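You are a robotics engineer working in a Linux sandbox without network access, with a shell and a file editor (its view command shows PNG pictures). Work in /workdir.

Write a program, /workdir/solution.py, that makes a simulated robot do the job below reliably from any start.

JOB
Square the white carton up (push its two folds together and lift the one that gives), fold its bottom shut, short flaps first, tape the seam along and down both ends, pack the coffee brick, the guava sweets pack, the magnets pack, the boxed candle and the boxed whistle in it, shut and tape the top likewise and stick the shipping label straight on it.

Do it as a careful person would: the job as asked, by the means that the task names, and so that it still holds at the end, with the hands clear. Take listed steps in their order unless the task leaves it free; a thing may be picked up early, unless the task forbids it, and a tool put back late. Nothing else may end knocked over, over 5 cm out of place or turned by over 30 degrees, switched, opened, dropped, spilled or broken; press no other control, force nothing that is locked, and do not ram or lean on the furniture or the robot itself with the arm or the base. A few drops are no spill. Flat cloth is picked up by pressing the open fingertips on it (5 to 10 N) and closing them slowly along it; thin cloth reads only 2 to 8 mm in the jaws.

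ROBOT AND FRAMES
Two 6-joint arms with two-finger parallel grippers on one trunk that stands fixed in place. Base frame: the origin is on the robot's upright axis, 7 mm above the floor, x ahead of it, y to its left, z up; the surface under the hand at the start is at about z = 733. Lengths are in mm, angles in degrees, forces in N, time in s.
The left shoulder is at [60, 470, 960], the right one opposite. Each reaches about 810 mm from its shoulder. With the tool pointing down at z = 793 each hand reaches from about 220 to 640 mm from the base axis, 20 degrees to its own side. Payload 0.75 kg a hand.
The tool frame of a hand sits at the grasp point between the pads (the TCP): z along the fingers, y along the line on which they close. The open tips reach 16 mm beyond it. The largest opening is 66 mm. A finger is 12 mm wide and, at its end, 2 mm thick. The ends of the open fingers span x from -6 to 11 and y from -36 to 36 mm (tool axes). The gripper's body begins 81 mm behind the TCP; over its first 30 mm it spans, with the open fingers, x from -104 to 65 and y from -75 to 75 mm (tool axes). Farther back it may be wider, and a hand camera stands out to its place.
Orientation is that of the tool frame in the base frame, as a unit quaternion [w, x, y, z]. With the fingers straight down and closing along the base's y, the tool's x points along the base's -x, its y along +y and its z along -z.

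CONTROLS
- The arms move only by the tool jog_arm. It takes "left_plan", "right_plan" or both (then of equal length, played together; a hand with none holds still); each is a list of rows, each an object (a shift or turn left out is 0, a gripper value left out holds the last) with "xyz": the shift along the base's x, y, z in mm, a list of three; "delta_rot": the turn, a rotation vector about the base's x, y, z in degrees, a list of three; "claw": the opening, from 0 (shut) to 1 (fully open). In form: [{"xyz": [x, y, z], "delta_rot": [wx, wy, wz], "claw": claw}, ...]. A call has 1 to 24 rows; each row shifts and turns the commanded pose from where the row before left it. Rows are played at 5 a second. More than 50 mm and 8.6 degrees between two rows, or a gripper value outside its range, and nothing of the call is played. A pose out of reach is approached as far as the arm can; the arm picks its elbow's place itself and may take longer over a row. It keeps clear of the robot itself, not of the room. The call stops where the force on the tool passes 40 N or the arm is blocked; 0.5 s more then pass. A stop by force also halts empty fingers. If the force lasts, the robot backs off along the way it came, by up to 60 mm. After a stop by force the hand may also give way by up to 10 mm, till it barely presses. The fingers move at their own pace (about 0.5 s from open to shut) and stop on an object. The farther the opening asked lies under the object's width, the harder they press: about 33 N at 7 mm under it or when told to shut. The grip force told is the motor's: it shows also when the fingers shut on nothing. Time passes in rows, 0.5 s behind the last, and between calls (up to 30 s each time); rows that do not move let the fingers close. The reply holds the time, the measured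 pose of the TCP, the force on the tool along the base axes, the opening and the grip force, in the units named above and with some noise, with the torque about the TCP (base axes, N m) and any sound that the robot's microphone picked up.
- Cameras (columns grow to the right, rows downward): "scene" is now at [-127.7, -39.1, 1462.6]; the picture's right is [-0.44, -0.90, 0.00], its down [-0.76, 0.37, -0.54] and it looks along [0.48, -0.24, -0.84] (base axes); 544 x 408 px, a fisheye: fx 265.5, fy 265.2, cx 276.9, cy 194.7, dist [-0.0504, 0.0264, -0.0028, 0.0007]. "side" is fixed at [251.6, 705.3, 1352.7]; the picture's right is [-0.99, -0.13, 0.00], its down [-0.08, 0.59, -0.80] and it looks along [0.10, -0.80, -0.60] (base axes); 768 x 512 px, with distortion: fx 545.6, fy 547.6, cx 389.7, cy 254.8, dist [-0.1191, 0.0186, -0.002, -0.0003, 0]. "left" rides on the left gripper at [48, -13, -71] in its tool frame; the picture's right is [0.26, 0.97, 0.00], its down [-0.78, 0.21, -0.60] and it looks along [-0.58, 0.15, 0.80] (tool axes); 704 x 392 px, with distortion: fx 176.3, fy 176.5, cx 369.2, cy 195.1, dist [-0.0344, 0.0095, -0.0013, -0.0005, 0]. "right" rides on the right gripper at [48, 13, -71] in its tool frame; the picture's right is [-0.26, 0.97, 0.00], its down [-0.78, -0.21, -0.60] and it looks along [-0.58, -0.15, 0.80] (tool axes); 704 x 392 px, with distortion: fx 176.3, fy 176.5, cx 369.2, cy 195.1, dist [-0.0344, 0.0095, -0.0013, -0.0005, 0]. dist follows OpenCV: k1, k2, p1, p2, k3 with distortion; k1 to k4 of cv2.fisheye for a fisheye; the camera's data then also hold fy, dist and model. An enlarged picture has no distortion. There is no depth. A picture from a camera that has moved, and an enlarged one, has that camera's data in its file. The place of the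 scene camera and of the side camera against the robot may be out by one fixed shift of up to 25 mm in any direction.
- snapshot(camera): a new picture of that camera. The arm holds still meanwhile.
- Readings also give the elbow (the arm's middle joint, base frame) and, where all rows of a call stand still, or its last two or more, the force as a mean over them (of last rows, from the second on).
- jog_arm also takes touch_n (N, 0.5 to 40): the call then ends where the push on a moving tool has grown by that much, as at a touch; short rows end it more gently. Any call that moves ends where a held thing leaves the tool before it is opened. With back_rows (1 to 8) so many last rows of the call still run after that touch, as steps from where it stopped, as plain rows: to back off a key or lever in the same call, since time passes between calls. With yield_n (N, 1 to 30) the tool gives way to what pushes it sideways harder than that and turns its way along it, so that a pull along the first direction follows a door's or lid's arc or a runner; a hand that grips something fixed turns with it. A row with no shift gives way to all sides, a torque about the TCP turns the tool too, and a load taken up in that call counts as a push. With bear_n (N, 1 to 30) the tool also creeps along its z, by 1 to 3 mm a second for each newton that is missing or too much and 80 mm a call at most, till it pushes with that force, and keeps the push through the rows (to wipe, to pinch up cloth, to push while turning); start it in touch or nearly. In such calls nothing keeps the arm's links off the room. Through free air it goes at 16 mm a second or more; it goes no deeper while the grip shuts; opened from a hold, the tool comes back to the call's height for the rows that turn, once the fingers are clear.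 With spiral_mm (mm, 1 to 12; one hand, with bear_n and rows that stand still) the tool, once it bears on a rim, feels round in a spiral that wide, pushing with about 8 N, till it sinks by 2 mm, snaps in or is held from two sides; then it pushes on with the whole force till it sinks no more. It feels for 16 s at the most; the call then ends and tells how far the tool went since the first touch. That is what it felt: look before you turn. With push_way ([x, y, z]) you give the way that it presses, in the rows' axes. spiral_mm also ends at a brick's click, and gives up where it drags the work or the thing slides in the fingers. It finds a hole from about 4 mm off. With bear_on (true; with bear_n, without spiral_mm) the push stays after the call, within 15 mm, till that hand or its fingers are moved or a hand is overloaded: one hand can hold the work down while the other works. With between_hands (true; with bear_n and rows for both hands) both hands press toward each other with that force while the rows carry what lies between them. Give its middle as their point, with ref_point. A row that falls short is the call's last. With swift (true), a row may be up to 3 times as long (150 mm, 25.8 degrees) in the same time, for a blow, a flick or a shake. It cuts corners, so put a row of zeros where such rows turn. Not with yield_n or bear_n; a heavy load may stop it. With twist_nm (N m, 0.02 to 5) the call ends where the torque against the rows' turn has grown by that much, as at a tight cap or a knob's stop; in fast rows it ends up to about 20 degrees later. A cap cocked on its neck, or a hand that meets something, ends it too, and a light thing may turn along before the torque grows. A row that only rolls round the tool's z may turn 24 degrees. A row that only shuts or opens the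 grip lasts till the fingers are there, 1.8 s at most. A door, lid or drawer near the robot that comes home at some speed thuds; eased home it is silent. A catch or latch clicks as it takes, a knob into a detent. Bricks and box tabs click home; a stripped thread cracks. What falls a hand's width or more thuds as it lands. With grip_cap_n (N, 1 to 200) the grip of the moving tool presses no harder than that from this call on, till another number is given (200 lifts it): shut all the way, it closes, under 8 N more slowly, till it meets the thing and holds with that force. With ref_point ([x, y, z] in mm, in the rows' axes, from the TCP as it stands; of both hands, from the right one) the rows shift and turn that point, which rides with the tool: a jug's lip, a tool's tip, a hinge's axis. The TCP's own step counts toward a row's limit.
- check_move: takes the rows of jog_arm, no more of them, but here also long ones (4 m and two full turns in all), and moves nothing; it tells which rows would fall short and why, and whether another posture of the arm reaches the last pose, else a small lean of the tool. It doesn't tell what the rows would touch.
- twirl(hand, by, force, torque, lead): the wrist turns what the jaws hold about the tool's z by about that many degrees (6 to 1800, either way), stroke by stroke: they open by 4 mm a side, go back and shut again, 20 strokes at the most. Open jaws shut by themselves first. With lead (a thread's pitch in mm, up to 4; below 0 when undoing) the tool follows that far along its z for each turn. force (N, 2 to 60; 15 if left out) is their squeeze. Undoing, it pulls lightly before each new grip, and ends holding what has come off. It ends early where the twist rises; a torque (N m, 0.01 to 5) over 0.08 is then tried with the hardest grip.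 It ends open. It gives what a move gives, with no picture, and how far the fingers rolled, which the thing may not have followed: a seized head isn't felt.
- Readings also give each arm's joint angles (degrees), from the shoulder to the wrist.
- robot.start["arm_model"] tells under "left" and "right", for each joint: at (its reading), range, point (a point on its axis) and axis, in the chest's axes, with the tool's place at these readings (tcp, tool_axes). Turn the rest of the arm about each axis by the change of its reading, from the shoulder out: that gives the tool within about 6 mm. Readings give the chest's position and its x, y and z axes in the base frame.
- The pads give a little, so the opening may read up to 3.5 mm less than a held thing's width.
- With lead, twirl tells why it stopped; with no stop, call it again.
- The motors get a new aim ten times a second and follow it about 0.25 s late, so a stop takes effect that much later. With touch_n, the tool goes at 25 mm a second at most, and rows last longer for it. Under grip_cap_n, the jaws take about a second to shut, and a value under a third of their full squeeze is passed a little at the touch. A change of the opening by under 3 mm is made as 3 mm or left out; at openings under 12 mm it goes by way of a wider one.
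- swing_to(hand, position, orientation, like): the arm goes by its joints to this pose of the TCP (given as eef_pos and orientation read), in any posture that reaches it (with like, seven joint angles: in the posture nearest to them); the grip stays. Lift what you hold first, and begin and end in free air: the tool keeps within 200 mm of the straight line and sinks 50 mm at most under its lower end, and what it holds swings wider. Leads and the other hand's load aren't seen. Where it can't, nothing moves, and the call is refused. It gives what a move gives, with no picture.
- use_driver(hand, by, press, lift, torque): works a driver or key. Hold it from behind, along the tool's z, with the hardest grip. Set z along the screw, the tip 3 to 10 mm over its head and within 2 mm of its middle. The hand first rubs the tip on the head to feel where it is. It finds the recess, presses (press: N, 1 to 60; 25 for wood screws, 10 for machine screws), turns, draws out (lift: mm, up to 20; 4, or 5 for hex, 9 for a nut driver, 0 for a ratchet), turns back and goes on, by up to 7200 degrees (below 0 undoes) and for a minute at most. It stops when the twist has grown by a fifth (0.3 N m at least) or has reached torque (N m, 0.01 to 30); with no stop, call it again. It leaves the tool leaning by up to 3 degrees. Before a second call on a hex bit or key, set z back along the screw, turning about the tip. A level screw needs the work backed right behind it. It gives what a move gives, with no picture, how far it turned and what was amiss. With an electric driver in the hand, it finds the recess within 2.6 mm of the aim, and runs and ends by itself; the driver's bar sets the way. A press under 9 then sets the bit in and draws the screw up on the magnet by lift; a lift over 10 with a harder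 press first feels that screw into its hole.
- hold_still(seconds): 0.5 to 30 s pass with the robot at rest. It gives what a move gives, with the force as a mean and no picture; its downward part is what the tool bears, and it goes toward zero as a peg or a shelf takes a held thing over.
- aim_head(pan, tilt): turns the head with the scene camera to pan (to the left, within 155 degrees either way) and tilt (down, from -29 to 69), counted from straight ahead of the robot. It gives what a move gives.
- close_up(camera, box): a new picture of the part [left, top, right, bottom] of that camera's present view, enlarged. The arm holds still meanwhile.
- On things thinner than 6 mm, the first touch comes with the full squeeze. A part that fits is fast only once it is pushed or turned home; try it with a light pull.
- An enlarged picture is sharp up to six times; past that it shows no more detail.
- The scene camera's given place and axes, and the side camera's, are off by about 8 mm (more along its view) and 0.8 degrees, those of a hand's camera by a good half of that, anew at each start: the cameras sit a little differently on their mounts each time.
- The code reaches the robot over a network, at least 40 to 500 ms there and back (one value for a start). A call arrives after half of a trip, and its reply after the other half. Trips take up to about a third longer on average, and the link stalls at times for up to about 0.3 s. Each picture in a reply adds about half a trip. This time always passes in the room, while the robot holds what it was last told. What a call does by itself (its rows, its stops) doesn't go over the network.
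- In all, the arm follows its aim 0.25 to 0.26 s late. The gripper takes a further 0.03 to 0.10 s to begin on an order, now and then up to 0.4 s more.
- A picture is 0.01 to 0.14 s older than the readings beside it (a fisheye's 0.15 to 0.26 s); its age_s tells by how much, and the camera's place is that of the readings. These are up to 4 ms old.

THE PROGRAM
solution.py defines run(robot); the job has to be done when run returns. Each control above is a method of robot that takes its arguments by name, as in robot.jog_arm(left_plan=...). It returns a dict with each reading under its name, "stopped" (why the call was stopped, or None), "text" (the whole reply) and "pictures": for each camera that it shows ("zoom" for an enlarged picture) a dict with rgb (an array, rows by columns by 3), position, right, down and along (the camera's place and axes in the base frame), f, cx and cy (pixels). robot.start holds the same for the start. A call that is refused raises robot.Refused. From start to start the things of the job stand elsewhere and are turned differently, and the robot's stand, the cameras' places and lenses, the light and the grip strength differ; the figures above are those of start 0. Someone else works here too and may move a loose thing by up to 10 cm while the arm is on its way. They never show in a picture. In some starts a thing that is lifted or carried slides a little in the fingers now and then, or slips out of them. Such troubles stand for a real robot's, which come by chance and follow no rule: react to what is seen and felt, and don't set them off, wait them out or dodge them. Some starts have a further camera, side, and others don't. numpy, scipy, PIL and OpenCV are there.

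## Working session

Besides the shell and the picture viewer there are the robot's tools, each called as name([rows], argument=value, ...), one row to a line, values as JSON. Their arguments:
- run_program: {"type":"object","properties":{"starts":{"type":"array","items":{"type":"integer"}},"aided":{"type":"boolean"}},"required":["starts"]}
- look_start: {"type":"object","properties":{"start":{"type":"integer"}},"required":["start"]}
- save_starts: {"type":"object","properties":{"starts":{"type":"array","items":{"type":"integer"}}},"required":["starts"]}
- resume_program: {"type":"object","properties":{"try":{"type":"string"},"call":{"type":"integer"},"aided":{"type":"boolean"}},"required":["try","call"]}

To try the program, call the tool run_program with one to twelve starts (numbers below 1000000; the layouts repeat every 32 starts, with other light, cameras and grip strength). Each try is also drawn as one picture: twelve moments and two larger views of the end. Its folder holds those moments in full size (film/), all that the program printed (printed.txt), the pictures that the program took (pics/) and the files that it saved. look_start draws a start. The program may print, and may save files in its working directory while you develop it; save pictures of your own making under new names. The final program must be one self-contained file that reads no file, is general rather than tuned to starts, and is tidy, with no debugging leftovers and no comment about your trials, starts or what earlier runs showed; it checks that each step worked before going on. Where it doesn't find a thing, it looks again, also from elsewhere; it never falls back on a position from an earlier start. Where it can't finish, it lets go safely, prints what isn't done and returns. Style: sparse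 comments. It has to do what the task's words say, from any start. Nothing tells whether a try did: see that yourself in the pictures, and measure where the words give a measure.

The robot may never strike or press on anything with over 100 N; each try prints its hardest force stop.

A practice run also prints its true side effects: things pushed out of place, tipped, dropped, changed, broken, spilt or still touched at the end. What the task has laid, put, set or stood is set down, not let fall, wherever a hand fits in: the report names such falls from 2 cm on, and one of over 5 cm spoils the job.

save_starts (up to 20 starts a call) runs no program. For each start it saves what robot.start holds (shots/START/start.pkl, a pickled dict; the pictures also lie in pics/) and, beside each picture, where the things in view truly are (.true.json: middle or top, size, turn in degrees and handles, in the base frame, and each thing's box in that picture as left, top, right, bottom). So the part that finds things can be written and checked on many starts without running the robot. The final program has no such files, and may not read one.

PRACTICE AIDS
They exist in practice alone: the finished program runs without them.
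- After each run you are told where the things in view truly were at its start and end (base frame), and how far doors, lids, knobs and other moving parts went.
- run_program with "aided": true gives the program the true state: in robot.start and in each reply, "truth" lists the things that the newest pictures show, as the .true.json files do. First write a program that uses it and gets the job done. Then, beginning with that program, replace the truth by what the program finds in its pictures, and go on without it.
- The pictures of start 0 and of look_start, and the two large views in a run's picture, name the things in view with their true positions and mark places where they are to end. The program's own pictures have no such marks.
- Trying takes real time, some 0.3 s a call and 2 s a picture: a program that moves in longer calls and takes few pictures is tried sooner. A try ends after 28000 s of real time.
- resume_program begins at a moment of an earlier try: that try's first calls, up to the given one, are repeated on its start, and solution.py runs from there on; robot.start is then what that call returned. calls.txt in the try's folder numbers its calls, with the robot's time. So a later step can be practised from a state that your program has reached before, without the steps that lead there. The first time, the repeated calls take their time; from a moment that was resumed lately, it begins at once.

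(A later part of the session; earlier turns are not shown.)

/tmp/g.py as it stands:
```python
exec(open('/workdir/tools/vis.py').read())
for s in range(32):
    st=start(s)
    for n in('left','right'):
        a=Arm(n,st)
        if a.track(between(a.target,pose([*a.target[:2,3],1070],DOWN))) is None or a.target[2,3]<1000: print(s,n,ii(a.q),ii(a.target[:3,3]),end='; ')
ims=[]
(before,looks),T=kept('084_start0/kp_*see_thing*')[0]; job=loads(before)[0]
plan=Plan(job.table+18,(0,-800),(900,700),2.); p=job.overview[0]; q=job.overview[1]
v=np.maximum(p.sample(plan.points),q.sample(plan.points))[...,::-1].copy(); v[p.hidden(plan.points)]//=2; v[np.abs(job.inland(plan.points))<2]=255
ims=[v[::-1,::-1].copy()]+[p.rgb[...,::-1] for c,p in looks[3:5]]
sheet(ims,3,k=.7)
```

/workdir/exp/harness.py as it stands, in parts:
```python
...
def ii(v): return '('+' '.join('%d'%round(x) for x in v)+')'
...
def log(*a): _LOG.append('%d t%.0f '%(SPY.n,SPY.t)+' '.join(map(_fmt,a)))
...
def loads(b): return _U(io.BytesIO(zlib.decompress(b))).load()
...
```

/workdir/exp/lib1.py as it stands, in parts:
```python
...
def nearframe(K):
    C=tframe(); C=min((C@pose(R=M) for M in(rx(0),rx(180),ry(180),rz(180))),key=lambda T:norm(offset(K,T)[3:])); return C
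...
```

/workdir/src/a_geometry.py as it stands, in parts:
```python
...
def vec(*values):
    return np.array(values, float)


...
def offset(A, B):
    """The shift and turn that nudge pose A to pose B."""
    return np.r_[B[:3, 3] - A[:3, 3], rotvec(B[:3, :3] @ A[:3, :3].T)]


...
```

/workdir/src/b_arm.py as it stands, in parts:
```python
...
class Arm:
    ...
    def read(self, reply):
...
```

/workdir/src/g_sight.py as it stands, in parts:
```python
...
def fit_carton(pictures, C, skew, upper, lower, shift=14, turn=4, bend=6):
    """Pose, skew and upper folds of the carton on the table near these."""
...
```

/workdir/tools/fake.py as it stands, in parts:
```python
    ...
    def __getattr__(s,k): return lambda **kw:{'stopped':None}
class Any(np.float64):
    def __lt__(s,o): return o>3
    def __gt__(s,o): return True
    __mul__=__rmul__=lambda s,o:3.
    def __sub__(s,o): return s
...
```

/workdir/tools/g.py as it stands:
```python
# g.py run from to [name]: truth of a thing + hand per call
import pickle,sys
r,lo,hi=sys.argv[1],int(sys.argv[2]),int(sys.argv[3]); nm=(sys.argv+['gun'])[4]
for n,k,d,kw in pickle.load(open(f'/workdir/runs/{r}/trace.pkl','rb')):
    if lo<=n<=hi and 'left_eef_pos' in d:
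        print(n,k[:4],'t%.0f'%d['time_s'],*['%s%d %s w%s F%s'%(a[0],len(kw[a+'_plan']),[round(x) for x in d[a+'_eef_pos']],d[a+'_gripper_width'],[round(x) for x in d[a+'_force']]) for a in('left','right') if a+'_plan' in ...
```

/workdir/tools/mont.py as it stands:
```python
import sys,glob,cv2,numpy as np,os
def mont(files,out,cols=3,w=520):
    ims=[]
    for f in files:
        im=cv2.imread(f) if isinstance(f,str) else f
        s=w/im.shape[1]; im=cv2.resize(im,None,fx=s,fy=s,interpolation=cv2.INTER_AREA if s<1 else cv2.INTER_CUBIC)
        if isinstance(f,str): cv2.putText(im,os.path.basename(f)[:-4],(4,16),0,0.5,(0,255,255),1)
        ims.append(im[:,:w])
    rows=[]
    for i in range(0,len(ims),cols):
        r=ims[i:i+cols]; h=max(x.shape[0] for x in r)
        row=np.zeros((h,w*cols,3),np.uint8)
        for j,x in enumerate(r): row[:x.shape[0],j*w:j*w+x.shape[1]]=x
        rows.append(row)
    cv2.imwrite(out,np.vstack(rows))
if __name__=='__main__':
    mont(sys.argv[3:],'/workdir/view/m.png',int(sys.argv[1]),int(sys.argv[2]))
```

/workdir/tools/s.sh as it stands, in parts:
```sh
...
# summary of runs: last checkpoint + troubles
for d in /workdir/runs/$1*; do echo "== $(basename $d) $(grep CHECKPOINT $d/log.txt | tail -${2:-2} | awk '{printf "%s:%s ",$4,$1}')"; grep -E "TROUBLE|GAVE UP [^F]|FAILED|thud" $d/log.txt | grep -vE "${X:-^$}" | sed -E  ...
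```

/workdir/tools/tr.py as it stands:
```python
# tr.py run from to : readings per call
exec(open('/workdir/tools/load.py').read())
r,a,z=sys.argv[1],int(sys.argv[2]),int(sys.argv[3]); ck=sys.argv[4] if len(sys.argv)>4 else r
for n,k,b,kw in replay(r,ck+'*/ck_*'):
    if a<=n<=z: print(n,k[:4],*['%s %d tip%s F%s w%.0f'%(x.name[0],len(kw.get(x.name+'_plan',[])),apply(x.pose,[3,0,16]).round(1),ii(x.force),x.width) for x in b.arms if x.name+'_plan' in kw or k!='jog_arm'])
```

```bash
cd /workdir && cat > tools/wall2.py <<'E'
import glob,re,sys
for d in sorted(sum([glob.glob(f'/workdir/runs/{r}*') for r in sys.argv[1:]],[])):
    L=open(d+'/log.txt').read().split('\n'); N=lambda l:[int(x) for x in re.findall(r'(?<![\d.])-?\d+(?![\d.])',l.split(' aim')[1])]
    for i,l in enumerate(L):
        if 'aim (138 0 -4)' in l:
            seq=[];
            for m in L[i+1:i+16]:
                if 'aim (161' in m or 'TROUBLE' in m: break
                if 'TEXT' in m: seq.append('r'*m.count('rip')+'S'*m.count('snap'))
                elif ' aim' in m: seq.append('|')
            a=N(l); m=next((m for m in L[i+1:] if ' aim (' in m),l); b=N(m); w=lambda l:re.search(r'\d+\.\d',l.split('F (')[1])[0]
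            print(d[14:].replace('start',''),l.split()[0],'top' if any('CHECKPOINT pack' in x for x in L[:i]) else 'bot','tx',a[6],b[6],'rx',b[3],'twist',(b[6]-b[3])-(a[6]-a[3]),'y',a[7],b[7],'z',b[8],'w',w(l),w(m),'C',a[12],b[12],b[14],''.join(seq))
E
python3 tools/wall2.py 091 092
```

```text
091_34 271 bot tx 140 138 rx 128 twist 8 y 1 8 z -43 w 15.8 16.4 C -1 -1 -1 rr|S|
091_34 592 top tx 139 138 rx 128 twist 7 y 0 10 z -44 w 15.6 16.4 C 0 0 -1 rrr|S|
091_35 230 bot tx 146 141 rx 129 twist 4 y -6 1 z -42 w 15.2 15.5 C -3 -3 0 rr|rSS|
091_35 335 bot tx 140 141 rx 132 twist 10 y -2 7 z -40 w 15.5 15.9 C -2 -2 -1 rr|rS|
091_35 444 bot tx 139 138 rx 130 twist 7 y -2 3 z -41 w 15.2 15.5 C -2 -2 0 rr|rS|
091_35 549 bot tx 140 140 rx 131 twist 9 y -2 9 z -44 w 15.2 15.5 C -2 -2 -1 rr|S|
091_37 240 bot tx 138 131 rx 125 twist 5 y -2 -2 z -38 w 16.4 16.6 C 1 10 4 rr|rS|
091_37 350 bot tx 138 128 rx 124 twist 2 y 1 5 z -36 w 15.8 16.0 C -1 15 6 rr|S|
091_37 476 bot tx 140 131 rx 125 twist 4 y 3 8 z -36 w 15.3 15.3 C -2 14 6 rr|rS|
091_44 329 bot tx 144 138 rx 130 twist 3 y -4 -2 z -38 w 15.3 15.6 C 1 1 -1 rr|rS|
091_44 459 bot tx 139 139 rx 129 twist 8 y -1 7 z -38 w 15.3 15.8 C -1 0 -1 rr|rS|
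091_44 835 top tx 140 138 rx 129 twist 6 y 2 1 z -43 w 15.3 15.8 C 0 0 -1 rrr|S|
091_44 933 top tx 143 139 rx 129 twist 6 y -3 1 z -37 w 15.5 15.8 C -1 -1 -1 rr|rS|
091_45 264 bot tx 140 139 rx 128 twist 8 y -1 8 z -39 w 15.9 16.5 C -1 -1 -1 rr|rS|
091_45 378 bot tx 141 140 rx 128 twist 10 y 1 10 z -40 w 15.9 16.5 C -2 -2 0 rr|rS|
091_45 492 bot tx 143 139 rx 127 twist 9 y 0 9 z -40 w 15.9 16.5 C -1 -1 -1 rr|rS|
091_45 603 bot tx 141 140 rx 128 twist 9 y 0 8 z -41 w 15.9 16.7 C -1 -1 -1 rr|rS|
091_49 263 bot tx 140 143 rx 127 twist 15 y -3 25 z -43 w 15.5 16.8 C -1 -1 -1 r|S|
091_49 395 bot tx 141 141 rx 126 twist 13 y -2 17 z -46 w 15.2 16.2 C -1 2 0 rr|S|
091_52 212 bot tx 141 138 rx 130 twist 5 y -3 5 z -41 w 15.3 15.8 C -1 0 -1 rr|rS|
091_52 320 bot tx 139 139 rx 129 twist 9 y -1 9 z -39 w 15.7 16.2 C 0 0 -2 rr|rS|
091_52 419 bot tx 139 144 rx 128 twist 14 y -1 32 z -44 w 15.7 16.0 C -1 -1 -1 r|S|
091_52 526 bot tx 140 145 rx 129 twist 13 y -4 32 z -43 w 15.1 15.7 C -2 -2 0 r|S|
091_52 836 top tx 139 139 rx 128 twist 8 y -1 0 z -41 w 16.0 16.7 C 0 0 -1 rr|rS|
091_52 937 top tx 140 140 rx 130 twist 6 y -1 3 z -41 w 15.7 16.6 C -1 -1 -1 rr|rS|
091_52 1040 top tx 140 145 rx 128 twist 13 y -1 35 z -35 w 15.7 15.8 C -1 -1 -1 rS|||||
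091_52 1149 top tx 139 139 rx 127 twist 9 y 0 19 z -38 w 15.5 16.0 C 0 0 -1 rr|S|
091_53 255 bot tx 137 139 rx 123 twist 16 y -2 23 z -45 w 15.6 16.9 C 0 0 -1 r|S|
091_53 365 bot tx 137 139 rx 122 twist 17 y 0 24 z -40 w 15.6 16.6 C 8 8 -1 |S|
091_57 210 bot tx 140 141 rx 129 twist 9 y 0 7 z -40 w 15.7 16.1 C 0 0 0 rr|rS|
091_57 311 bot tx 141 139 rx 129 twist 8 y -4 6 z -39 w 15.4 15.7 C -1 -2 0 rr|rS|
091_57 418 bot tx 142 141 rx 129 twist 8 y 2 11 z -43 w 15.7 16.1 C -2 -2 -1 rrr|S|
091_57 522 bot tx 140 138 rx 128 twist 7 y 0 10 z -41 w 15.7 16.1 C -2 -2 0 rr|rS|
092_65 230 bot tx 149 136 rx 122 twist 3 y -9 1 z -42 w 14.8 14.8 C -2 -2 0 |S|
092_65 337 bot tx 141 138 rx 129 twist 7 y -4 6 z -44 w 14.8 15.6 C -2 -3 0 rrr|S|
092_67 289 bot tx 140 138 rx 129 twist 8 y 0 7 z -41 w 15.4 16.2 C -2 -2 -1 rrr|S|
092_67 546 top tx 139 141 rx 126 twist 13 y 0 20 z -45 w 15.9 16.7 C -2 -2 0 rrr|S|
092_68 219 bot tx 142 139 rx 130 twist 5 y 0 5 z -38 w 14.7 15.4 C -2 -2 0 rr|rS|
092_68 544 top tx 137 139 rx 128 twist 9 y 1 8 z -42 w 15.2 15.9 C -1 -1 -1 rr|rS|
092_69 227 bot tx 142 138 rx 120 twist 14 y 0 28 z -38 w 16.3 16.7 C -1 10 7 rS|||||
092_69 360 bot tx 142 137 rx 122 twist 13 y 4 31 z -35 w 16.3 16.7 C -4 11 10 r|S|
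092_69 465 bot tx 143 135 rx 127 twist 4 y 6 9 z -31 w 16.3 16.3 C -4 5 3 r|S|
092_70 320 bot tx 143 138 rx 129 twist 5 y -4 4 z -35 w 16.0 16.4 C -1 -1 -1 rr|rS|
092_71 281 bot tx 140 142 rx 123 twist 16 y -1 24 z -47 w 15.4 16.8 C -1 -1 -1 |S|
092_71 391 bot tx 139 145 rx 126 twist 19 y 0 27 z -53 w 15.1 16.6 C -2 -3 -1 r|S|
092_71 699 top tx 141 138 rx 124 twist 11 y 1 11 z -43 w 15.6 17.0 C -1 -1 0 r|rrSS|
092_73 341 bot tx 144 139 rx 128 twist 5 y -6 5 z -40 w 15.4 15.7 C -2 -2 0 rr|rS|
092_73 604 top tx 139 138 rx 130 twist 5 y -2 -1 z -41 w 15.1 15.7 C -1 -1 0 rrr|S|
092_74 299 bot tx 145 143 rx 131 twist 6 y -2 8 z -46 w 14.8 15.2 C -4 -4 -1 rr|S|
092_74 602 top tx 140 143 rx 128 twist 13 y 0 13 z -51 w 15.2 15.9 C -2 -2 0 rr|rSS|
092_75 337 bot tx 137 138 rx 129 twist 8 y 0 8 z -45 w 15.0 15.4 C 0 -1 0 rrr|S|
092_75 608 top tx 139 139 rx 127 twist 9 y 1 14 z -48 w 15.7 16.4 C -1 -1 0 rrr|rSS|
```

```bash
cd /workdir; f(){ echo "== $1"; awk -v a=$2 -v b=$3 '$1>=a && $1<=b' runs/092_start$1/log.txt | grep -E "${4:-.}" | sed -E 's/^([0-9]+) t[0-9]+/\1/; s/np.float64//g; s/ +/ /g; s/TEXT|heard: //g; s/([a-z_>]+):[0-9]+>/\1>/g' | cut -c1-150; }; f 64 24 602 "plan \{|TROUBLE|sq |shut|CHECK"; f 65 584 726 "carton|TROU|gun|deep" | cut -c1-100
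```

```text
== 64
43 plan {'squaring': (366, -100, 78), 'work': (365, -140, 108.0), 'packing': (335, 15.0, 97)}
44 CHECKPOINT survey real 139
62 CHECKPOINT room real 181
85 sq 1.60 W3 tips [95.8 12.8] [-281. 12.9] d 377 F (-1 1 -2) (-1 -2 -4)
86 sq 14 W2 tips [94.3 14.5] [-277.1 50.8] d 373 F (-2 4 3) (0 -3 -5)
87 sq 35 W2 tips [101.6 12.5] [-254.3 107.8] d 369 F (1 -4 4) (0 0 -4)
87 TROUBLE the carton's fold slipped off the finger open_carton>square_up:1493
114 sq 1.60 W2 tips [104.1 11.7] [-287.9 10.7] d 392 F (3 2 -1) (-2 -4 -5)
115 sq 14 W2 tips [95.2 13.9] [-279.7 49. ] d 377 F (1 4 2) (-2 -6 -5)
116 sq 35 W2 tips [104.2 12.3] [-254.8 105.5] d 371 F (-1 -1 1) (-1 -1 -3)
116 TROUBLE the carton's fold slipped off the finger open_carton>square_up:1493
147 sq 1.60 W3 tips [113.2 4.3] [-292.2 10.5] d 405 F (5 17 0) (-6 -20 -2)
148 sq 14 W15 tips [113.4 4.3] [-287.2 46. ] d 403 F (4 14 -4) (-4 -18 -3)
149 sq 35 W37 tips [113.8 4.5] [-260.1 103.8] d 387 F (4 4 2) (-2 -9 -2)
150 sq 72 W75 tips [114.6 5.9] [-171. 166.6] d 328 F (1 2 6) (-4 -6 0)
154 sq 45 W44 tips [118.3 4.4] [-234.4 103.6] d 366 F (-2 2 1) (0 -2 -5)
155 sq 68 W66 tips [119.7 5.8] [-182.5 140. ] d 331 F (1 1 6) (-5 -7 2)
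156 sq 97 W92 tips [135.4 10.3] [-106.6 154.5] d 282 F (3 8 -3) (-3 -6 13)
157 sq 92 W87 tips [132.6 10.3] [-123.5 153.9] d 294 F (2 7 -5) (4 1 14)
159 TROUBLE the carton did not come square open_carton>square_up:1505
211 sq 1.60 W3 tips [112.2 3.7] [-293.3 9.2] d 406 F (4 15 -1) (-5 -19 -3)
212 sq 14 W15 tips [112.5 3.9] [-288.6 44.6] d 403 F (3 18 -2) (-6 -19 -1)
213 sq 35 W38 tips [112.7 4.1] [-260. 105.5] d 386 F (6 1 2) (-2 -6 -1)
214 sq 72 W74 tips [113.3 5.3] [-173.5 166.7] d 329 F (-2 4 8) (-5 -5 0)
218 sq 45 W44 tips [118.6 5.5] [-234.9 104.2] d 367 F (-1 2 0) (-1 -1 -3)
219 sq 68 W66 tips [118.8 5.2] [-184.1 138.8] d 331 F (0 0 4) (-4 -6 0)
220 sq 97 W95 tips [125.2 23.1] [-107.9 151.6] d 266 F (2 0 1) (-4 -5 12)
221 sq 92 W89 tips [123.3 22.9] [-123.2 151.8] d 278 F (0 1 1) (4 2 12)
239 CHECKPOINT square real 543
249 CHECKPOINT stand real 566
297 shut W88 B[90 90 88 90] T[0 0? 2? 2?] (-2 -1 0 -3) e (-4 0 0) (0 3 -1) F (0 -4 15) (-6 1 2) 64.40 13.70
299 TROUBLE the long flaps spring open too far shut_flaps>fold_flaps:1800
342 TROUBLE the right hand missed its flap shut_flaps>fold_flaps>pinch:1760
394 CHECKPOINT fold1 real 856
435 TROUBLE the left arm does not reach tape_seam>lay_tape>press_seam>fly:1256
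470 TROUBLE the left arm does not reach tape_seam>lay_tape>press_seam>fly:1256
510 TROUBLE the left arm does not reach tape_seam>lay_tape>press_seam>fly:1256
550 TROUBLE the left arm does not reach tape_seam>lay_tape>press_seam>fly:1256
== 65
585 see_gun 116/134 (0 -1 -1; 0.6)
601 see_held_gun 106/122 roller err (-1 -1 5) slid (0 6 -1 2 -3 -1) 21.80
609 see_held_gun 81/90 roller err (-4 0 6) slid (-1 8 1 2 -1 -1) 21.80
615 deep 15.20 (4 2 4)
622 see_carton 112/139 at (336 -174 99) err (0 -2 0 0) skew -1 (90 47 89 46) W88 B[90 90? 90? 90?] T
627 see_carton 100/131 at (336 -174 99) err (0 -2 0 0) skew -1 (90 90 90 91) W88 B[90 90? 90 90?] T[
632 see_held_gun 95/111 roller err (-3 -1 2) slid (-2 -1 -3 -2 1 1) 15.20
640 see_held_gun 79/98 roller err (0 -6 -1) slid (-3 -1 2 0 0 -1) 14.80
643 TROUBLE the left arm does not reach tape_seam>lay_tape>easiest:869
647 see_carton 84/105 at (336 -174 99) err (0 -2 0 0) skew -1 (90 90 90 90) W88 B[90 90? 90? 90?] T[
649 see_carton 92/114 at (336 -174 99) err (0 -2 0 1) skew -1 (90 90 90 90) W88 B[90? 90 90? 90?] T[
654 see_carton 89/107 at (336 -174 99) err (0 -2 0 0) skew -1 (90 90 90 90) W88 B[90 90? 90? 90?] T[
663 see_carton 114/152 at (338 -176 99) err (0 -1 0 0) skew -2 (90 90 90 91) W88 B[90 90? 90 90?] T[
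664 TROUBLE a move was stopped in row 6 (right hand): the held thing left the tool; the commanded po
670 see_carton 85/102 at (337 -177 99) err (0 -2 0 1) skew -1 (90 90 90 91) W88 B[90 90? 90 90?] T[9
675 see_carton 98/112 at (337 -177 99) err (0 -2 0 1) skew -1 (90 90 90 91) W88 B[90? 90 90? 90?] T[
681 see_gun 0/150! 135/149 (-2 -0 -0; 1.3)
682 see_gun 136/149 (-2 -0 -0; 1.3)
690 TROUBLE the tape gun's handle is not in the fingers tape_seam>pick_gun:1854
694 see_carton 96/112 at (337 -177 99) err (0 -2 0 1) skew -1 (90 89 90 90) W88 B[90? 90 90? 90?] T[
699 see_carton 98/112 at (337 -177 99) err (0 -2 0 1) skew -1 (90 89 89 90) W88 B[90? 90 90? 90?] T[
701 see_gun 133/146 (-3 -0 -0; 0.5)
702 see_gun 133/146 (-2 -0 -0; 0.5)
714 TROUBLE the tape gun's handle is not in the fingers tape_seam>pick_gun:1854
718 see_carton 97/112 at (337 -177 99) err (0 -2 0 1) skew -1 (90 89 89 90) W88 B[90? 90 90? 90?] T[
723 see_carton 99/113 at (337 -177 99) err (0 -2 0 1) skew -1 (90 89 89 90) W88 B[90? 90 90? 90?] T[
725 see_gun 135/146 (-3 -1 -0; 0.9)
726 GAVE UP Failed("the tape gun's handle is not in the fingers") main>attempt>attempt>tape_seam>pic
```

```bash
cd /workdir && cat src/n_square.py
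```

```text
# ---------------------------------------------------------------- squaring the carton up

FLAT = 88.0


def ground_frame(C, skew):
    """The middle of the wall that a lying carton rests on: x away from the robot, y to the left."""
    return C @ pose(hinge(1, 1, skew)[:3, 3] * [1, 1, 0] + BOARD / 2 * Y, np.stack([-Z, X, -Y], 1))


def fold_pin(y, z, lean=26):
    """The shut left fingers at the left fold."""
    return pose([0, y, z], rx(-lean) @ rz(-90) @ DOWN) @ pose([1.5, 0, -TIP])


def fold_hook(y, z):
    """The outer finger of the open right hand."""
    return fingertip([0, y, z], rx(22) @ DOWN, -33)


def tip_on_fold(angle):
    return fold_hook(-120 - 174 * cos(angle), 3.5 + 174 * sin(angle))


def astride_fold(angle, off=0):
    return fold_hook(-124 - off - 174 * cos(angle) + np.interp(angle, [2, 70, 90], [22, 7, 0]), max(4, 174 * sin(angle) - 19))


def lock_push(head, pitch, roll, height, fold, off=0):
    """The shut left fingers on the left bottom flap of the lying carton."""
    point = apply(inv(ground_frame(np.eye(4), 0)), on_flap(0, fold, (off, -height, 72)))
    return fingertip(point, pointing(-head - (95 - fold) / 95 * (80 - head) / 2, pitch, roll))


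LOCK_CHOICES = (40, 55, 70), (5, 20, 35), (-90, -60, -30, 0, 30, 60, 90), (-55, -25, 15)


def square_up(job):
    """Opens the flat carton, and creases its left bottom flap, which then keeps it square."""
    body, (left, right) = job.body, job.body.arms
    F = ground_frame(job.carton, job.skew)

    def pressure(angle, force):
        return force * F[:3, :3] @ vec(0, cos(angle), -sin(angle))

    def swing_up(way, start, end, rows, force):
        angles = np.linspace(start, end, rows)
        forces = [pressure(a * (0.415 if way is tip_on_fold else 1), force) for a in angles]
        strokes = [stroke(right, [F @ way(a) for a in angles], push=[pushing(f, (3, -33, TIP)) for f in forces])]
        pins = [fold_pin(120, pin_height + np.interp(a, [78, 88], [0, 26]), np.interp(a, [45, 75, 88], [26, 35, 52])) for a in angles]
        strokes.append(stroke(left, [F @ T for T in pins], push=[pushing(f * [-1, -1, 0] - 4 * Z) for f in forces]))
        body.play(*strokes)
        trace_square(job, F, end, tips())

    def tips():
        return apply(inv(F) @ left.pose, [-1.5, 0, TIP]), apply(inv(F) @ right.pose, [3.3, -33, TIP])

    job.fly((left, [F @ fold_pin(132, 60), F @ fold_pin(116, 0)], 0),
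            (right, [F @ T for T in (fold_hook(-325, 60 + 174 * cos(job.skew)), tip_on_fold(2), tip_on_fold(70), astride_fold(97))], OPENING))
    F = ground_frame(job.see_carton(), job.skew)
    body.lines((left, F @ fold_pin(134, 20)), (right, F @ fold_hook(-303, 18)), step=12)
    body.lines((left, F @ fold_pin(134, 7)), (right, F @ fold_hook(-303, 5)), step=4)
    body.touch_down(left, right)
    pin, hook = tips()
    F, pin_height = shifted(F, (hook[2] - 0.7) * Z), pin[2] - hook[2] + 0.7
    log("touch", pin[2], hook[2])
    body.lines((left, F @ fold_pin(134, pin_height)), (right, F @ fold_hook(-303, 8.5)), step=3, learn=False)
    body.settle(right, within=1)
    F = F @ pose([0, tips()[1][1] + 294, 0])
    body.line(left, F @ fold_pin(116, pin_height), step=4, push=pushing(pressure(0, -5) - 3 * Z))
    if job.skew > 75:
        for stage in (1.6, 1.6, 2, 17), (1.6, 14, 6, 17), (14, 35, 6, 10):
            swing_up(tip_on_fold, *stage)
        if norm(np.subtract(*tips())) < 381:
            raise Failed("the carton's fold slipped off the finger")
        swing_up(tip_on_fold, 35, 72, 8, 6)
        down = zip(np.linspace(70, 15, 10), np.linspace(0, -20, 10))
        body.play(stroke(right, [F @ shifted(tip_on_fold(angle), off * Y) for angle, off in down]), learn=False)
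        body.line(right, F @ astride_fold(14, 45), F @ astride_fold(12, 25), step=8)
    body.line(right, F @ astride_fold(12), step=5, learn=False)
    for stage in (12, 45, 10, 3), (45, 68, 7, 4), (68, 97, 11, 12), (97, 92, 3, 18):
        swing_up(astride_fold, *stage)
    body.line(left, F @ fold_pin(140, 45, 52), F @ fold_pin(185, 110, 40))
    job.carton, job.skew = F @ inv(ground_frame(np.eye(4), 0)), 0
    F = ground_frame(job.see_carton(), job.skew)
    if abs(job.skew) > 7:
        raise Failed("the carton did not come square")
    for _ in range(3):
        if job.upper[0] < 40:
            lock_square(job)
    body.line(right, F @ shifted(astride_fold(91), vec(0, -10, 15)), F @ shifted(astride_fold(91), vec(0, -40, 60)), step=10)
    job.see_carton()
    if abs(job.skew) > 12:
        raise Failed("the carton did not stay square")


def lock_square(job):
    body, left = job.body, job.body.left
    F, boxes = ground_frame(job.carton, job.skew), carton_boxes(job.carton)
    choice, q = easiest(left, lambda *c: [F @ lock_push(*c, *at) for at in ((0, 30), (0,), (45,), (90,))], LOCK_CHOICES,
                        job.room("carton") + boxes[:1] + boxes[2:], 0)
    job.fly((left, q, 0))
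    body.line(left, F @ lock_push(*choice, 0, 10))
    body.play(stroke(left, [F @ lock_push(*choice, fold) for fold in np.linspace(0, 90, 22)]), learn=False)
    trace_flaps(job, "lock")
    body.play(stroke(left, [F @ lock_push(*choice, fold, off) for fold, off in np.linspace((86, 8), (0, 30), 16)]), learn=False)
    job.upper[0] = 42
    job.see_carton()
```

```bash
cd /workdir && f(){ echo "== $1"; awk -v a=$2 -v b=$3 '$1>=a && $1<=b' runs/092_start$1/log.txt | grep -E "${4:-.}" | sed -E 's/^([0-9]+) t[0-9]+/\1/; s/np.float64//g; s/ +/ /g; s/TEXT|heard: //g; s/([a-z_>]+):[0-9]+>/\1>/g; s/see_carton //; s/ T\[.*//' | cut -c1-120; }; grep -h " touch " runs/09[012]*/log.txt | awk '{printf "%s/%s ",$4,$5}'; echo; python3 tools/tr.py 092_start64 74 85 | cut -c1-120; f 64 157 172 carton;  f 64 249 400 "carton|TROU"; f 65 40 50 "plan \{"; f 65 500 584 carton
```

```text
1.86/-0.97 5.14/2.11 4.84/1.18 11.58/1.88 7.41/0.25 7.28/4.29 4.72/0.86 6.60/1.07 5.30/0.93 3.54/0.09 6.03/2.16 5.46/2.22 4.95/1.15 5.03/1.16 4.33/0.11 4.29/-0.47 4.25/-0.13 5.20/1.40 5.74/2.51 5.33/0.01 3.24/-0.11 2.26/-1.36 2.36/-1.27 2.48/-1.44 2.30/-1.02 4.84/2.48 5.40/0.99 5.09/1.85 3.42/-0.79 4.55/1.00 4.39/0.60 5.28/1.01 6.39/3.25 5.08/-0.08 
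74 jog_ l 5 tip[406.7 120.5 747.7] F(-3 4 2) w0 r 5 tip[ 326.1 -284.   762.3] F(-2 -1 3) w66
75 jog_ l 2 tip[408.8 119.1 748.2] F(-4 3 2) w0 r 2 tip[ 325.6 -283.1  760.1] F(-4 -1 3) w66
76 jog_ l 2 tip[409.7 118.7 746.1] F(-5 3 3) w0 r 2 tip[ 326.  -283.1  759.3] F(-2 -1 2) w66
77 jog_ l 2 tip[410.1 118.4 745.8] F(-6 5 4) w0 r 2 tip[ 326.  -283.6  756.6] F(-4 -2 4) w66
78 jog_ l 2 tip[411.4 117.2 745.7] F(-6 6 7) w0 r 2 tip[ 326.8 -283.6  756.7] F(-10 -10 25) w66
79 jog_ l 2 tip[411.5 117.2 745.7] F(-7 7 9) w0
80 jog_ l 5 tip[411.1 117.1 746. ] F(4 -3 -4) w0 r 5 tip[ 326.1 -283.9  764. ] F(-2 -1 -5) w66
81 jog_ r 2 tip[ 326.1 -283.9  764. ] F(-1 0 -4) w66
82 jog_ r 2 tip[ 326.7 -284.4  763.8] F(0 0 -4) w66
83 jog_ r 2 tip[ 327.9 -284.   764.6] F(-1 -1 -2) w66
84 jog_ l 8 tip[402.4  88.5 746.9] F(-4 9 3) w0
85 jog_ l 3 tip[391.4  73.7 754.2] F(-1 1 -2) w0 r 3 tip[ 333.2 -272.   769.3] F(-1 -2 -4) w66
== 64
159 101/116 at (384 -10 80) err (1 -2 0 -1) skew 11 (0 0 1 1) W79 B[0 0 0? 0?]
159 TROUBLE the carton did not come square open_carton>square_up:1505
165 74/156! FAILED
171 43/107! 161/193 125/144 at (384 -11 80) err (4 13 -6 1) skew 65 (1 0 0 -1) W27? B[0? 0? 0? 0?]
== 64
255 93/108 at (340 -144 113) err (1 1 0 2) skew 8 (42 -3 4 2) W84 B[45 0 -3 0]
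261 119/144 at (355 -145 107) err (2 1 0 3) skew 9 (42 -4 4 3) W84 B[45 0 -3 1]
267 143/165 at (355 -145 107) err (2 1 0 2) skew 9 (42 -4 4 3) W84 B[45 0 -3 1]
275 93/112 at (354 -136 109) err (3 1 0 2) skew 5 (96 -3 102 4) W88 B[93 101 0 1]
282 104/135 at (354 -138 109) err (2 0 0 2) skew 5 (89 69 89 3) W88 B[89 87 64 -1]
292 106/123 at (359 -137 109) err (4 0 0 2) skew 4 (89 29 89 71) W88 B[89 89 37 68]
299 128/161 at (362 -138 107) err (3 0 0 1) skew 4 (89 34 89 48) W88 B[89 89 44 46]
299 TROUBLE the long flaps spring open too far shut_flaps>fold_flaps:1800
305 133/167 at (361 -138 107) err (2 0 0 1) skew 4 (88 35 90 48) W88 B[89 89 44 46]
310 137/169 at (361 -138 107) err (3 0 0 1) skew 4 (88 33 90 48) W88 B[89? 89 44 46]
333 117/168 at (362 -138 108) err (3 0 0 2) skew 4 (88 35 90 47) W88 B[89 89 44 46]
340 100/144 at (357 -135 109) err (0 3 -1 1) skew 4 (89 68 89 44) W88 B[89 89 68 46]
342 TROUBLE the right hand missed its flap shut_flaps>fold_flaps>pinch:1760
348 62/142! FAILED
359 51/163! 183/209 159/180 at (419 -198 130) err (-1 2 0 1) skew 5 (89 42 90 46) W88 B[88 88 44 46]
== 65
44 plan {'squaring': (366, -60, 78), 'work': (335, -170, 103.71428571428571), 'packing': (365, 33.0, 97)}
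== 65
508 boxed whistle in K (382 -1 -36) want (384 1 -36) yaw 66.72 tilt 0 e (2 -1 2 0 0 0) 65.90 carton (-4 0 0)
522 91/115 at (382 36 98) err (4 0 0 0) skew -2 (2 -1 1 4) W88 B[90 90? 90 90?]
531 boxed whistle in K (-38 36 -29) want (-40 33 -20) yaw 1.88 tilt 0 e (0 1 -2 0 0 0) 53.40 carton (-4 0 0)
535 75/96 at (383 36 99) err (4 1 0 0) skew -2 (2 -1 1 4) W88 B[90? 90 90? 90?]
542 80/99 at (339 -171 101) err (2 -1 0 1) skew -1 (2 -1 1 4) W88 B[90? 90? 90? 90?]
544 106/130 at (338 -170 101) err (1 -1 0 0) skew -1 (1 -1 1 4) W88 B[90 90 90? 90?]
547 115/134 at (339 -171 102) err (1 -2 0 1) skew -1 (39 0 43 4) W88 B[90? 90 90? 90?]
552 125/150 at (339 -171 102) err (1 -2 0 1) skew -1 (38 -1 43 3) W88 B[90 90? 90? 90?]
559 92/107 at (339 -174 101) err (1 -2 0 1) skew -1 (95 -1 90 3) W88 B[90 90? 90 90]
566 99/124 at (336 -174 99) err (1 -2 0 1) skew -1 (89 68 89 3) W88 B[90 90? 90? 90]
576 94/117 at (336 -174 99) err (1 -1 0 0) skew -1 (89 38 89 70) W88 B[90? 90 90? 90?]
583 117/139 at (336 -174 99) err (0 -1 0 0) skew -1 (90 46 89 46) W88 B[90? 90 90? 90?]
```

```bash
cd /workdir && python3 tools/g.py 092_start65 683 690 | cut -c1-90; python3 tools/g.py 092_start64 339 347 "white carton" | cut -c1-130;  python3 tools/g.py 092_start70 375 380 "white carton"| cut -c1-130; python3 tools/g.py 092_start74 374 379 xx; f(){ echo "== $1"; awk -v a=$2 -v b=$3 '$1>=a && $1<=b' runs/092_start$1/log.txt | grep -E "${4:-.}" | sed -E 's/^([0-9]+) t[0-9]+/\1/; s/np.float64//g; s/ +/ /g; s/TEXT|heard: //g; s/([a-z_>]+):[0-9]+>/\1>/g; s/see_carton //; s/ T\[.*//' | cut -c1-${5:-120}; }; f 70 40 50 "plan \{"; f 70 345 381 "carton|plan|held"; f 74 370 378 . 330; python3 tools/mont.py 3 440 runs/092_start70/o_0381_0.jpg runs/092_start70/o_0408_0.jpg runs/092_start67/o_0240_0.jpg runs/092_start67/o_0240_1.jpg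 runs/092_start67/o_0585_0.jpg runs/092_start67/o_0585_1.jpg
```

```text
683 jog_ t1298 r24 [578, -691, 1148] w49.5 F[-5, 2, -1] ([568, -582, 775], 97.0, 0) 
684 jog_ t1300 r7 [623, -678, 1131] w49.5 F[-6, 2, 0] ([568, -582, 775], 97.0, 0) 
685 swin t1302 ([568, -582, 775], 97.0, 0) 
686 jog_ t1305 r15 [595, -631, 833] w49.5 F[-7, 3, 1] ([568, -582, 775], 97.0, 0) 
687 jog_ t1307 r5 [595, -631, 783] w49.5 F[-6, 2, 2] ([568, -582, 775], 97.0, 0) 
688 jog_ t1308 r3 [596, -632, 784] w31.6 F[-6, 2, 2] ([572, -581, 775], 100.0, 0) 
689 jog_ t1310 r4 [598, -632, 775] w32.0 F[-2, 0, 3] ([572, -581, 775], 100.0, 0) 
690 jog_ t1311 r3 [598, -633, 775] w28.1 F[-4, 0, 11] ([572, -581, 776], 99.0, 1) 
374 jog_ t792 l9 [237, 323, 847] w65.9 F[0, -1, 4] 
377 jog_ t794 l4 [238, 329, 811] w65.9 F[1, 0, 4] 
378 jog_ t796 l6 [237, 332, 780] w65.9 F[0, 0, 3] 
379 hold t798 
== 70
43 plan {'squaring': (378, 20, 74), 'work': (315, -150, 106.57142857142857), 'packing': (335, 15.0, 97)}
== 70
347 78/100 at (329 16 95) err (-2 -1 1 0) skew 1 (90 90 90 90) W88 B[90 90 90? 90]
350 62/100 at (328 17 95) err (-3 0 1 0) skew 1 (90 90 90 90) W88 B[90 90 90? 90]
365 67/129! 88/136 87/130 at (327 11 95) err (40 3 -35 0) skew 0 (4 42 1 2) W88? B[90? 90? 90? 90?]
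366 plan coffee br l (0, 20) 4
374 75/128 at (327 11 95) err (39 3 -35 0) skew 0 (4 41 1 3) W88 B[90 90? 90 90]
378 see_held 46/50 coffee br (2 -1 -3; -0.3) slid (-2 0 0 0 1 0)
381 58/112! FAILED
== 74
372 guava sweets pack in K (-53 -35 -30) want (-55 -31 -21) yaw 0.69 tilt 0 e (0 0 6 -1 0 0) 58.50 carton (-2 0 0)
372 plan coffee br l (180, 20) -3
376 see_thing 60/63 coffee br (-0 1 0; -0.3) (55 36)
378  ["left hand out of reach, approached as far as the arm can: row 5 (row 5: the arm would meet the robot's body; short by 4.0 mm and 0.0 degrees)"]
378 TROUBLE a move was out of reach fill>pack_one>pick>line>move:324Traceback (most recent call last):
  File "/workdir/tools/g.py", line 6, in <module>
    print(n,k[:4],'t%.0f'%d['time_s'],*['%s%d %s w%s F%s'%(a[0],len(kw[a+'_plan']),[round(x) for x in d[a+'_eef_pos']],d[a+'_gripper_width'],[round(x) for x in d[a+'_force']]) for a in('left','right') if a+'_plan' in kw],*[([round(x) for x in t['centre']],t['yaw'],t['tilt']) for t in d.get('truth') or [] if nm in t['name']][:1],(d.get('stopped') or '')[8:18])
                                                                                                                                                                                                                                                   ~^^^^^^^^^^
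KeyError: 'centre'
Traceback (most recent call last):
  File "/workdir/tools/g.py", line 6, in <module>
    print(n,k[:4],'t%.0f'%d['time_s'],*['%s%d %s w%s F%s'%(a[0],len(kw[a+'_plan']),[round(x) for x in d[a+'_eef_pos']],d[a+'_gripper_width'],[round(x) for x in d[a+'_force']]) for a in('left','right') if a+'_plan' in kw],*[([round(x) for x in t['centre']],t['yaw'],t['tilt']) for t in d.get('truth') or [] if nm in t['name']][:1],(d.get('stopped') or '')[8:18])
                                                                                                                                                                                                                                                   ~^^^^^^^^^^
KeyError: 'centre'
```

View /workdir/view/m.png

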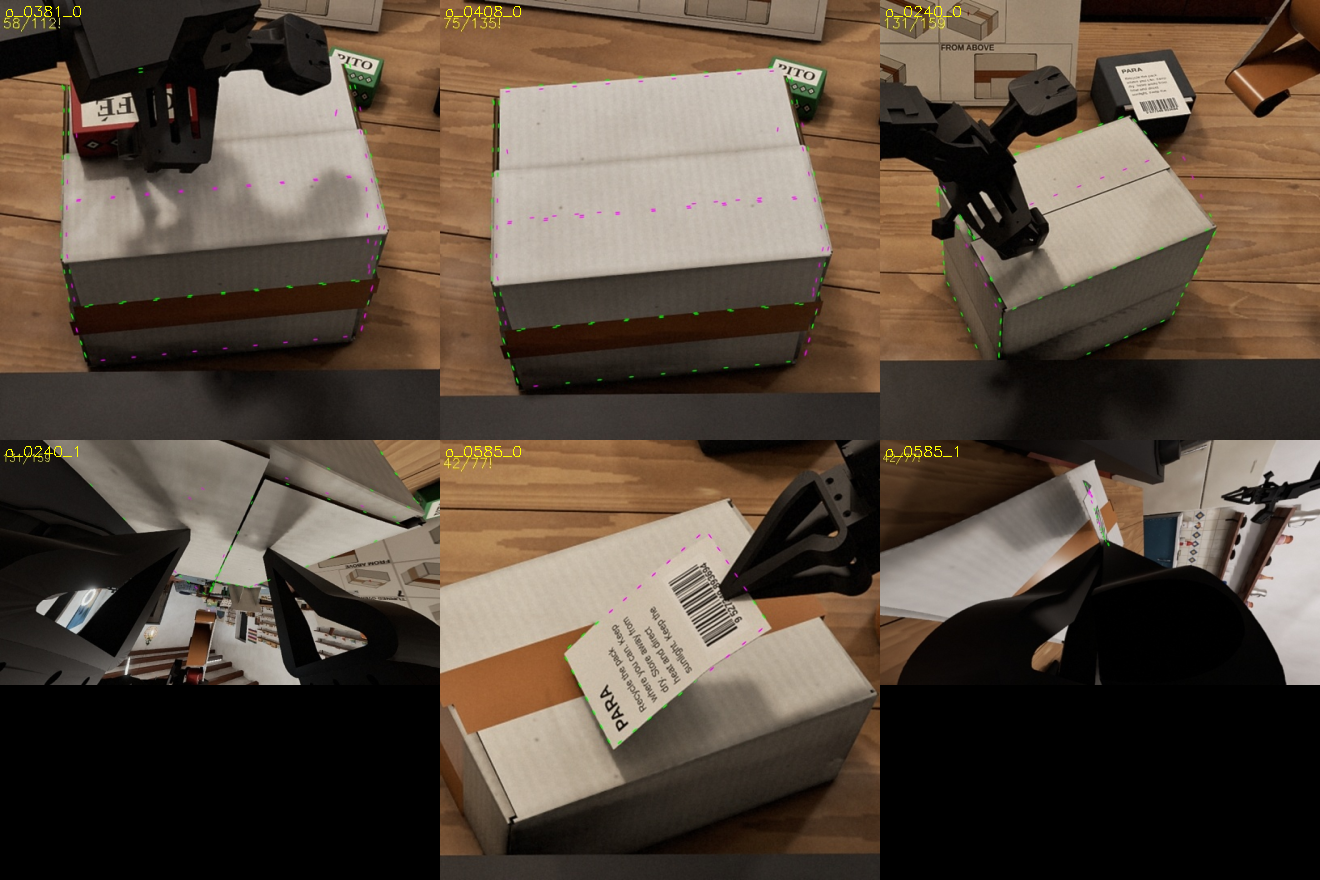

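```bash
cd /workdir && sed -i "s/if nm in t\['name'\]\]/if t['name'].endswith(nm)]/" tools/g.py && python3 tools/g.py 092_start64 339 347 "white carton" | cut -c1-130;  python3 tools/g.py 092_start70 351 359 "white carton"| cut -c1-140;  awk '$1==347' runs/092_start70/log.txt | grep easiest | cut -c1-140; cat > /tmp/a.py <<'E'
exec(open('/workdir/tools/vis.py').read())
for f in ['092_start67/kp_0240_see_carton.pkl','091_start44/kp_0771_see_carton.pkl']:
    class S: n=t=0
    SPY=S(); (before,looks),SPY.T=loads(open('/workdir/runs/'+f,'rb').read()); SPY.fresh=set(SPY.T); job,m,a,k=loads(before); SPY.T.setdefault('right wall',{'now':90})
    P=[p for c,p in looks]
    for c,p in looks: p.balanced=np.float32(p.rgb*job.body.balance[c])
    K=nearframe(job.carton); r0=job.carton,job.skew,job.upper
    for fold in (90,0,45,90):
        *r,fo,n=fit_carton(P,*r0[:2],vec(90,fold,90,90),job.lower,bend=12); print(fold,fo,n,ii(offset(K,r[0])),round(r[1]),ii(r[2]))
        if fold==90: r0=r
E
python3 /tmp/a.py
```

```text
339 jog_ t665 r19 [419, -241, 1005] w49.7 F[0, -1, 2] ([267, -165, 880], -72.0, 91) 
341 jog_ t668 r6 [415, -225, 972] w47.9 F[0, -12, 14] ([284, -165, 878], -66.0, 90) 
342 jog_ t669 r3 [410, -220, 962] w0.0 F[1, -4, 5] ([289, -166, 878], -63.0, 90) 
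343 hold t671 ([289, -166, 878], -63.0, 90) 
344 jog_ t673 l3 [300, -50, 950] w15.1 F[-2, 5, 1] ([289, -165, 878], -63.0, 90) 
345 jog_ t675 l6 [288, 10, 953] w14.8 F[3, -5, -4] ([287, -149, 878], -66.0, 90) 
346 jog_ t676 r3 [407, -216, 961] w11.5 F[-1, 0, 3] ([286, -149, 878], -66.0, 90) 
347 jog_ t678 r7 [419, -270, 961] w11.5 F[-7, 0, 2] ([309, -167, 891], -78.0, 90) 
351 jog_ t666 l3 [322, 185, 865] w49.6 F[2, -1, -2] r3 [368, -150, 874] w49.6 F[-1, -2, 2] ([330, 23, 740], -84.0, 0) 
352 jog_ t668 l7 [324, 155, 867] w49.6 F[-3, 2, 4] r7 [366, -120, 875] w49.6 F[-5, -3, 3] ([330, 23, 740], -84.0, 0) 
353 jog_ t674 l24 [272, 145, 967] w49.6 F[1, 3, 2] r24 [309, -126, 971] w49.6 F[2, -3, 2] ([339, 15, 843], -84.0, 29) 
354 jog_ t677 l14 [275, 144, 828] w49.8 F[-2, 7, 8] r14 [314, -127, 828] w49.8 F[-2, -6, 8] ([287, 14, 740], -84.0, 0) 
355 jog_ t679 l6 [269, 176, 824] w49.6 F[2, -2, 2] r6 [318, -160, 823] w49.6 F[3, 2, -6] ([287, 14, 740], -84.0, 0) 
357 jog_ t684 l24 [305, 441, 1057] w65.6 F[0, -1, -4] ([287, 14, 740], -84.0, 0) 
358 jog_ t686 l8 [295, 498, 1106] w65.6 F[1, 0, -2] ([287, 14, 740], -84.0, 0) 
359 jog_ t691 r17 [543, -350, 963] w65.6 F[0, -1, -4] ([287, 14, 740], -84.0, 0) 
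347 t654 easiest left (210,) 14.75 (18 35 137 117 84 -53) 
347 t654 easiest right (135,) 13.81 (19 39 115 -83 -82 71) 
90 111 136 (1 0 0 0 0 1) 3 (90 90 90 90)
0 124 187 (1 0 0 0 0 0) 3 (90 0 90 90)
45 131 159 (1 0 0 0 0 0) 3 (90 63 90 90)
90 113 136 (1 -1 0 0 0 0) 3 (90 90 90 90)
90 54 69 (1 1 0 0 0 0) -1 (90 90 90 90)
0 55 102 (1 1 0 0 0 0) 0 (90 0 90 91)
45 77 96 (1 1 0 0 0 0) 0 (90 32 90 91)
90 66 83 (1 1 0 0 0 0) 0 (90 90 90 91)
```

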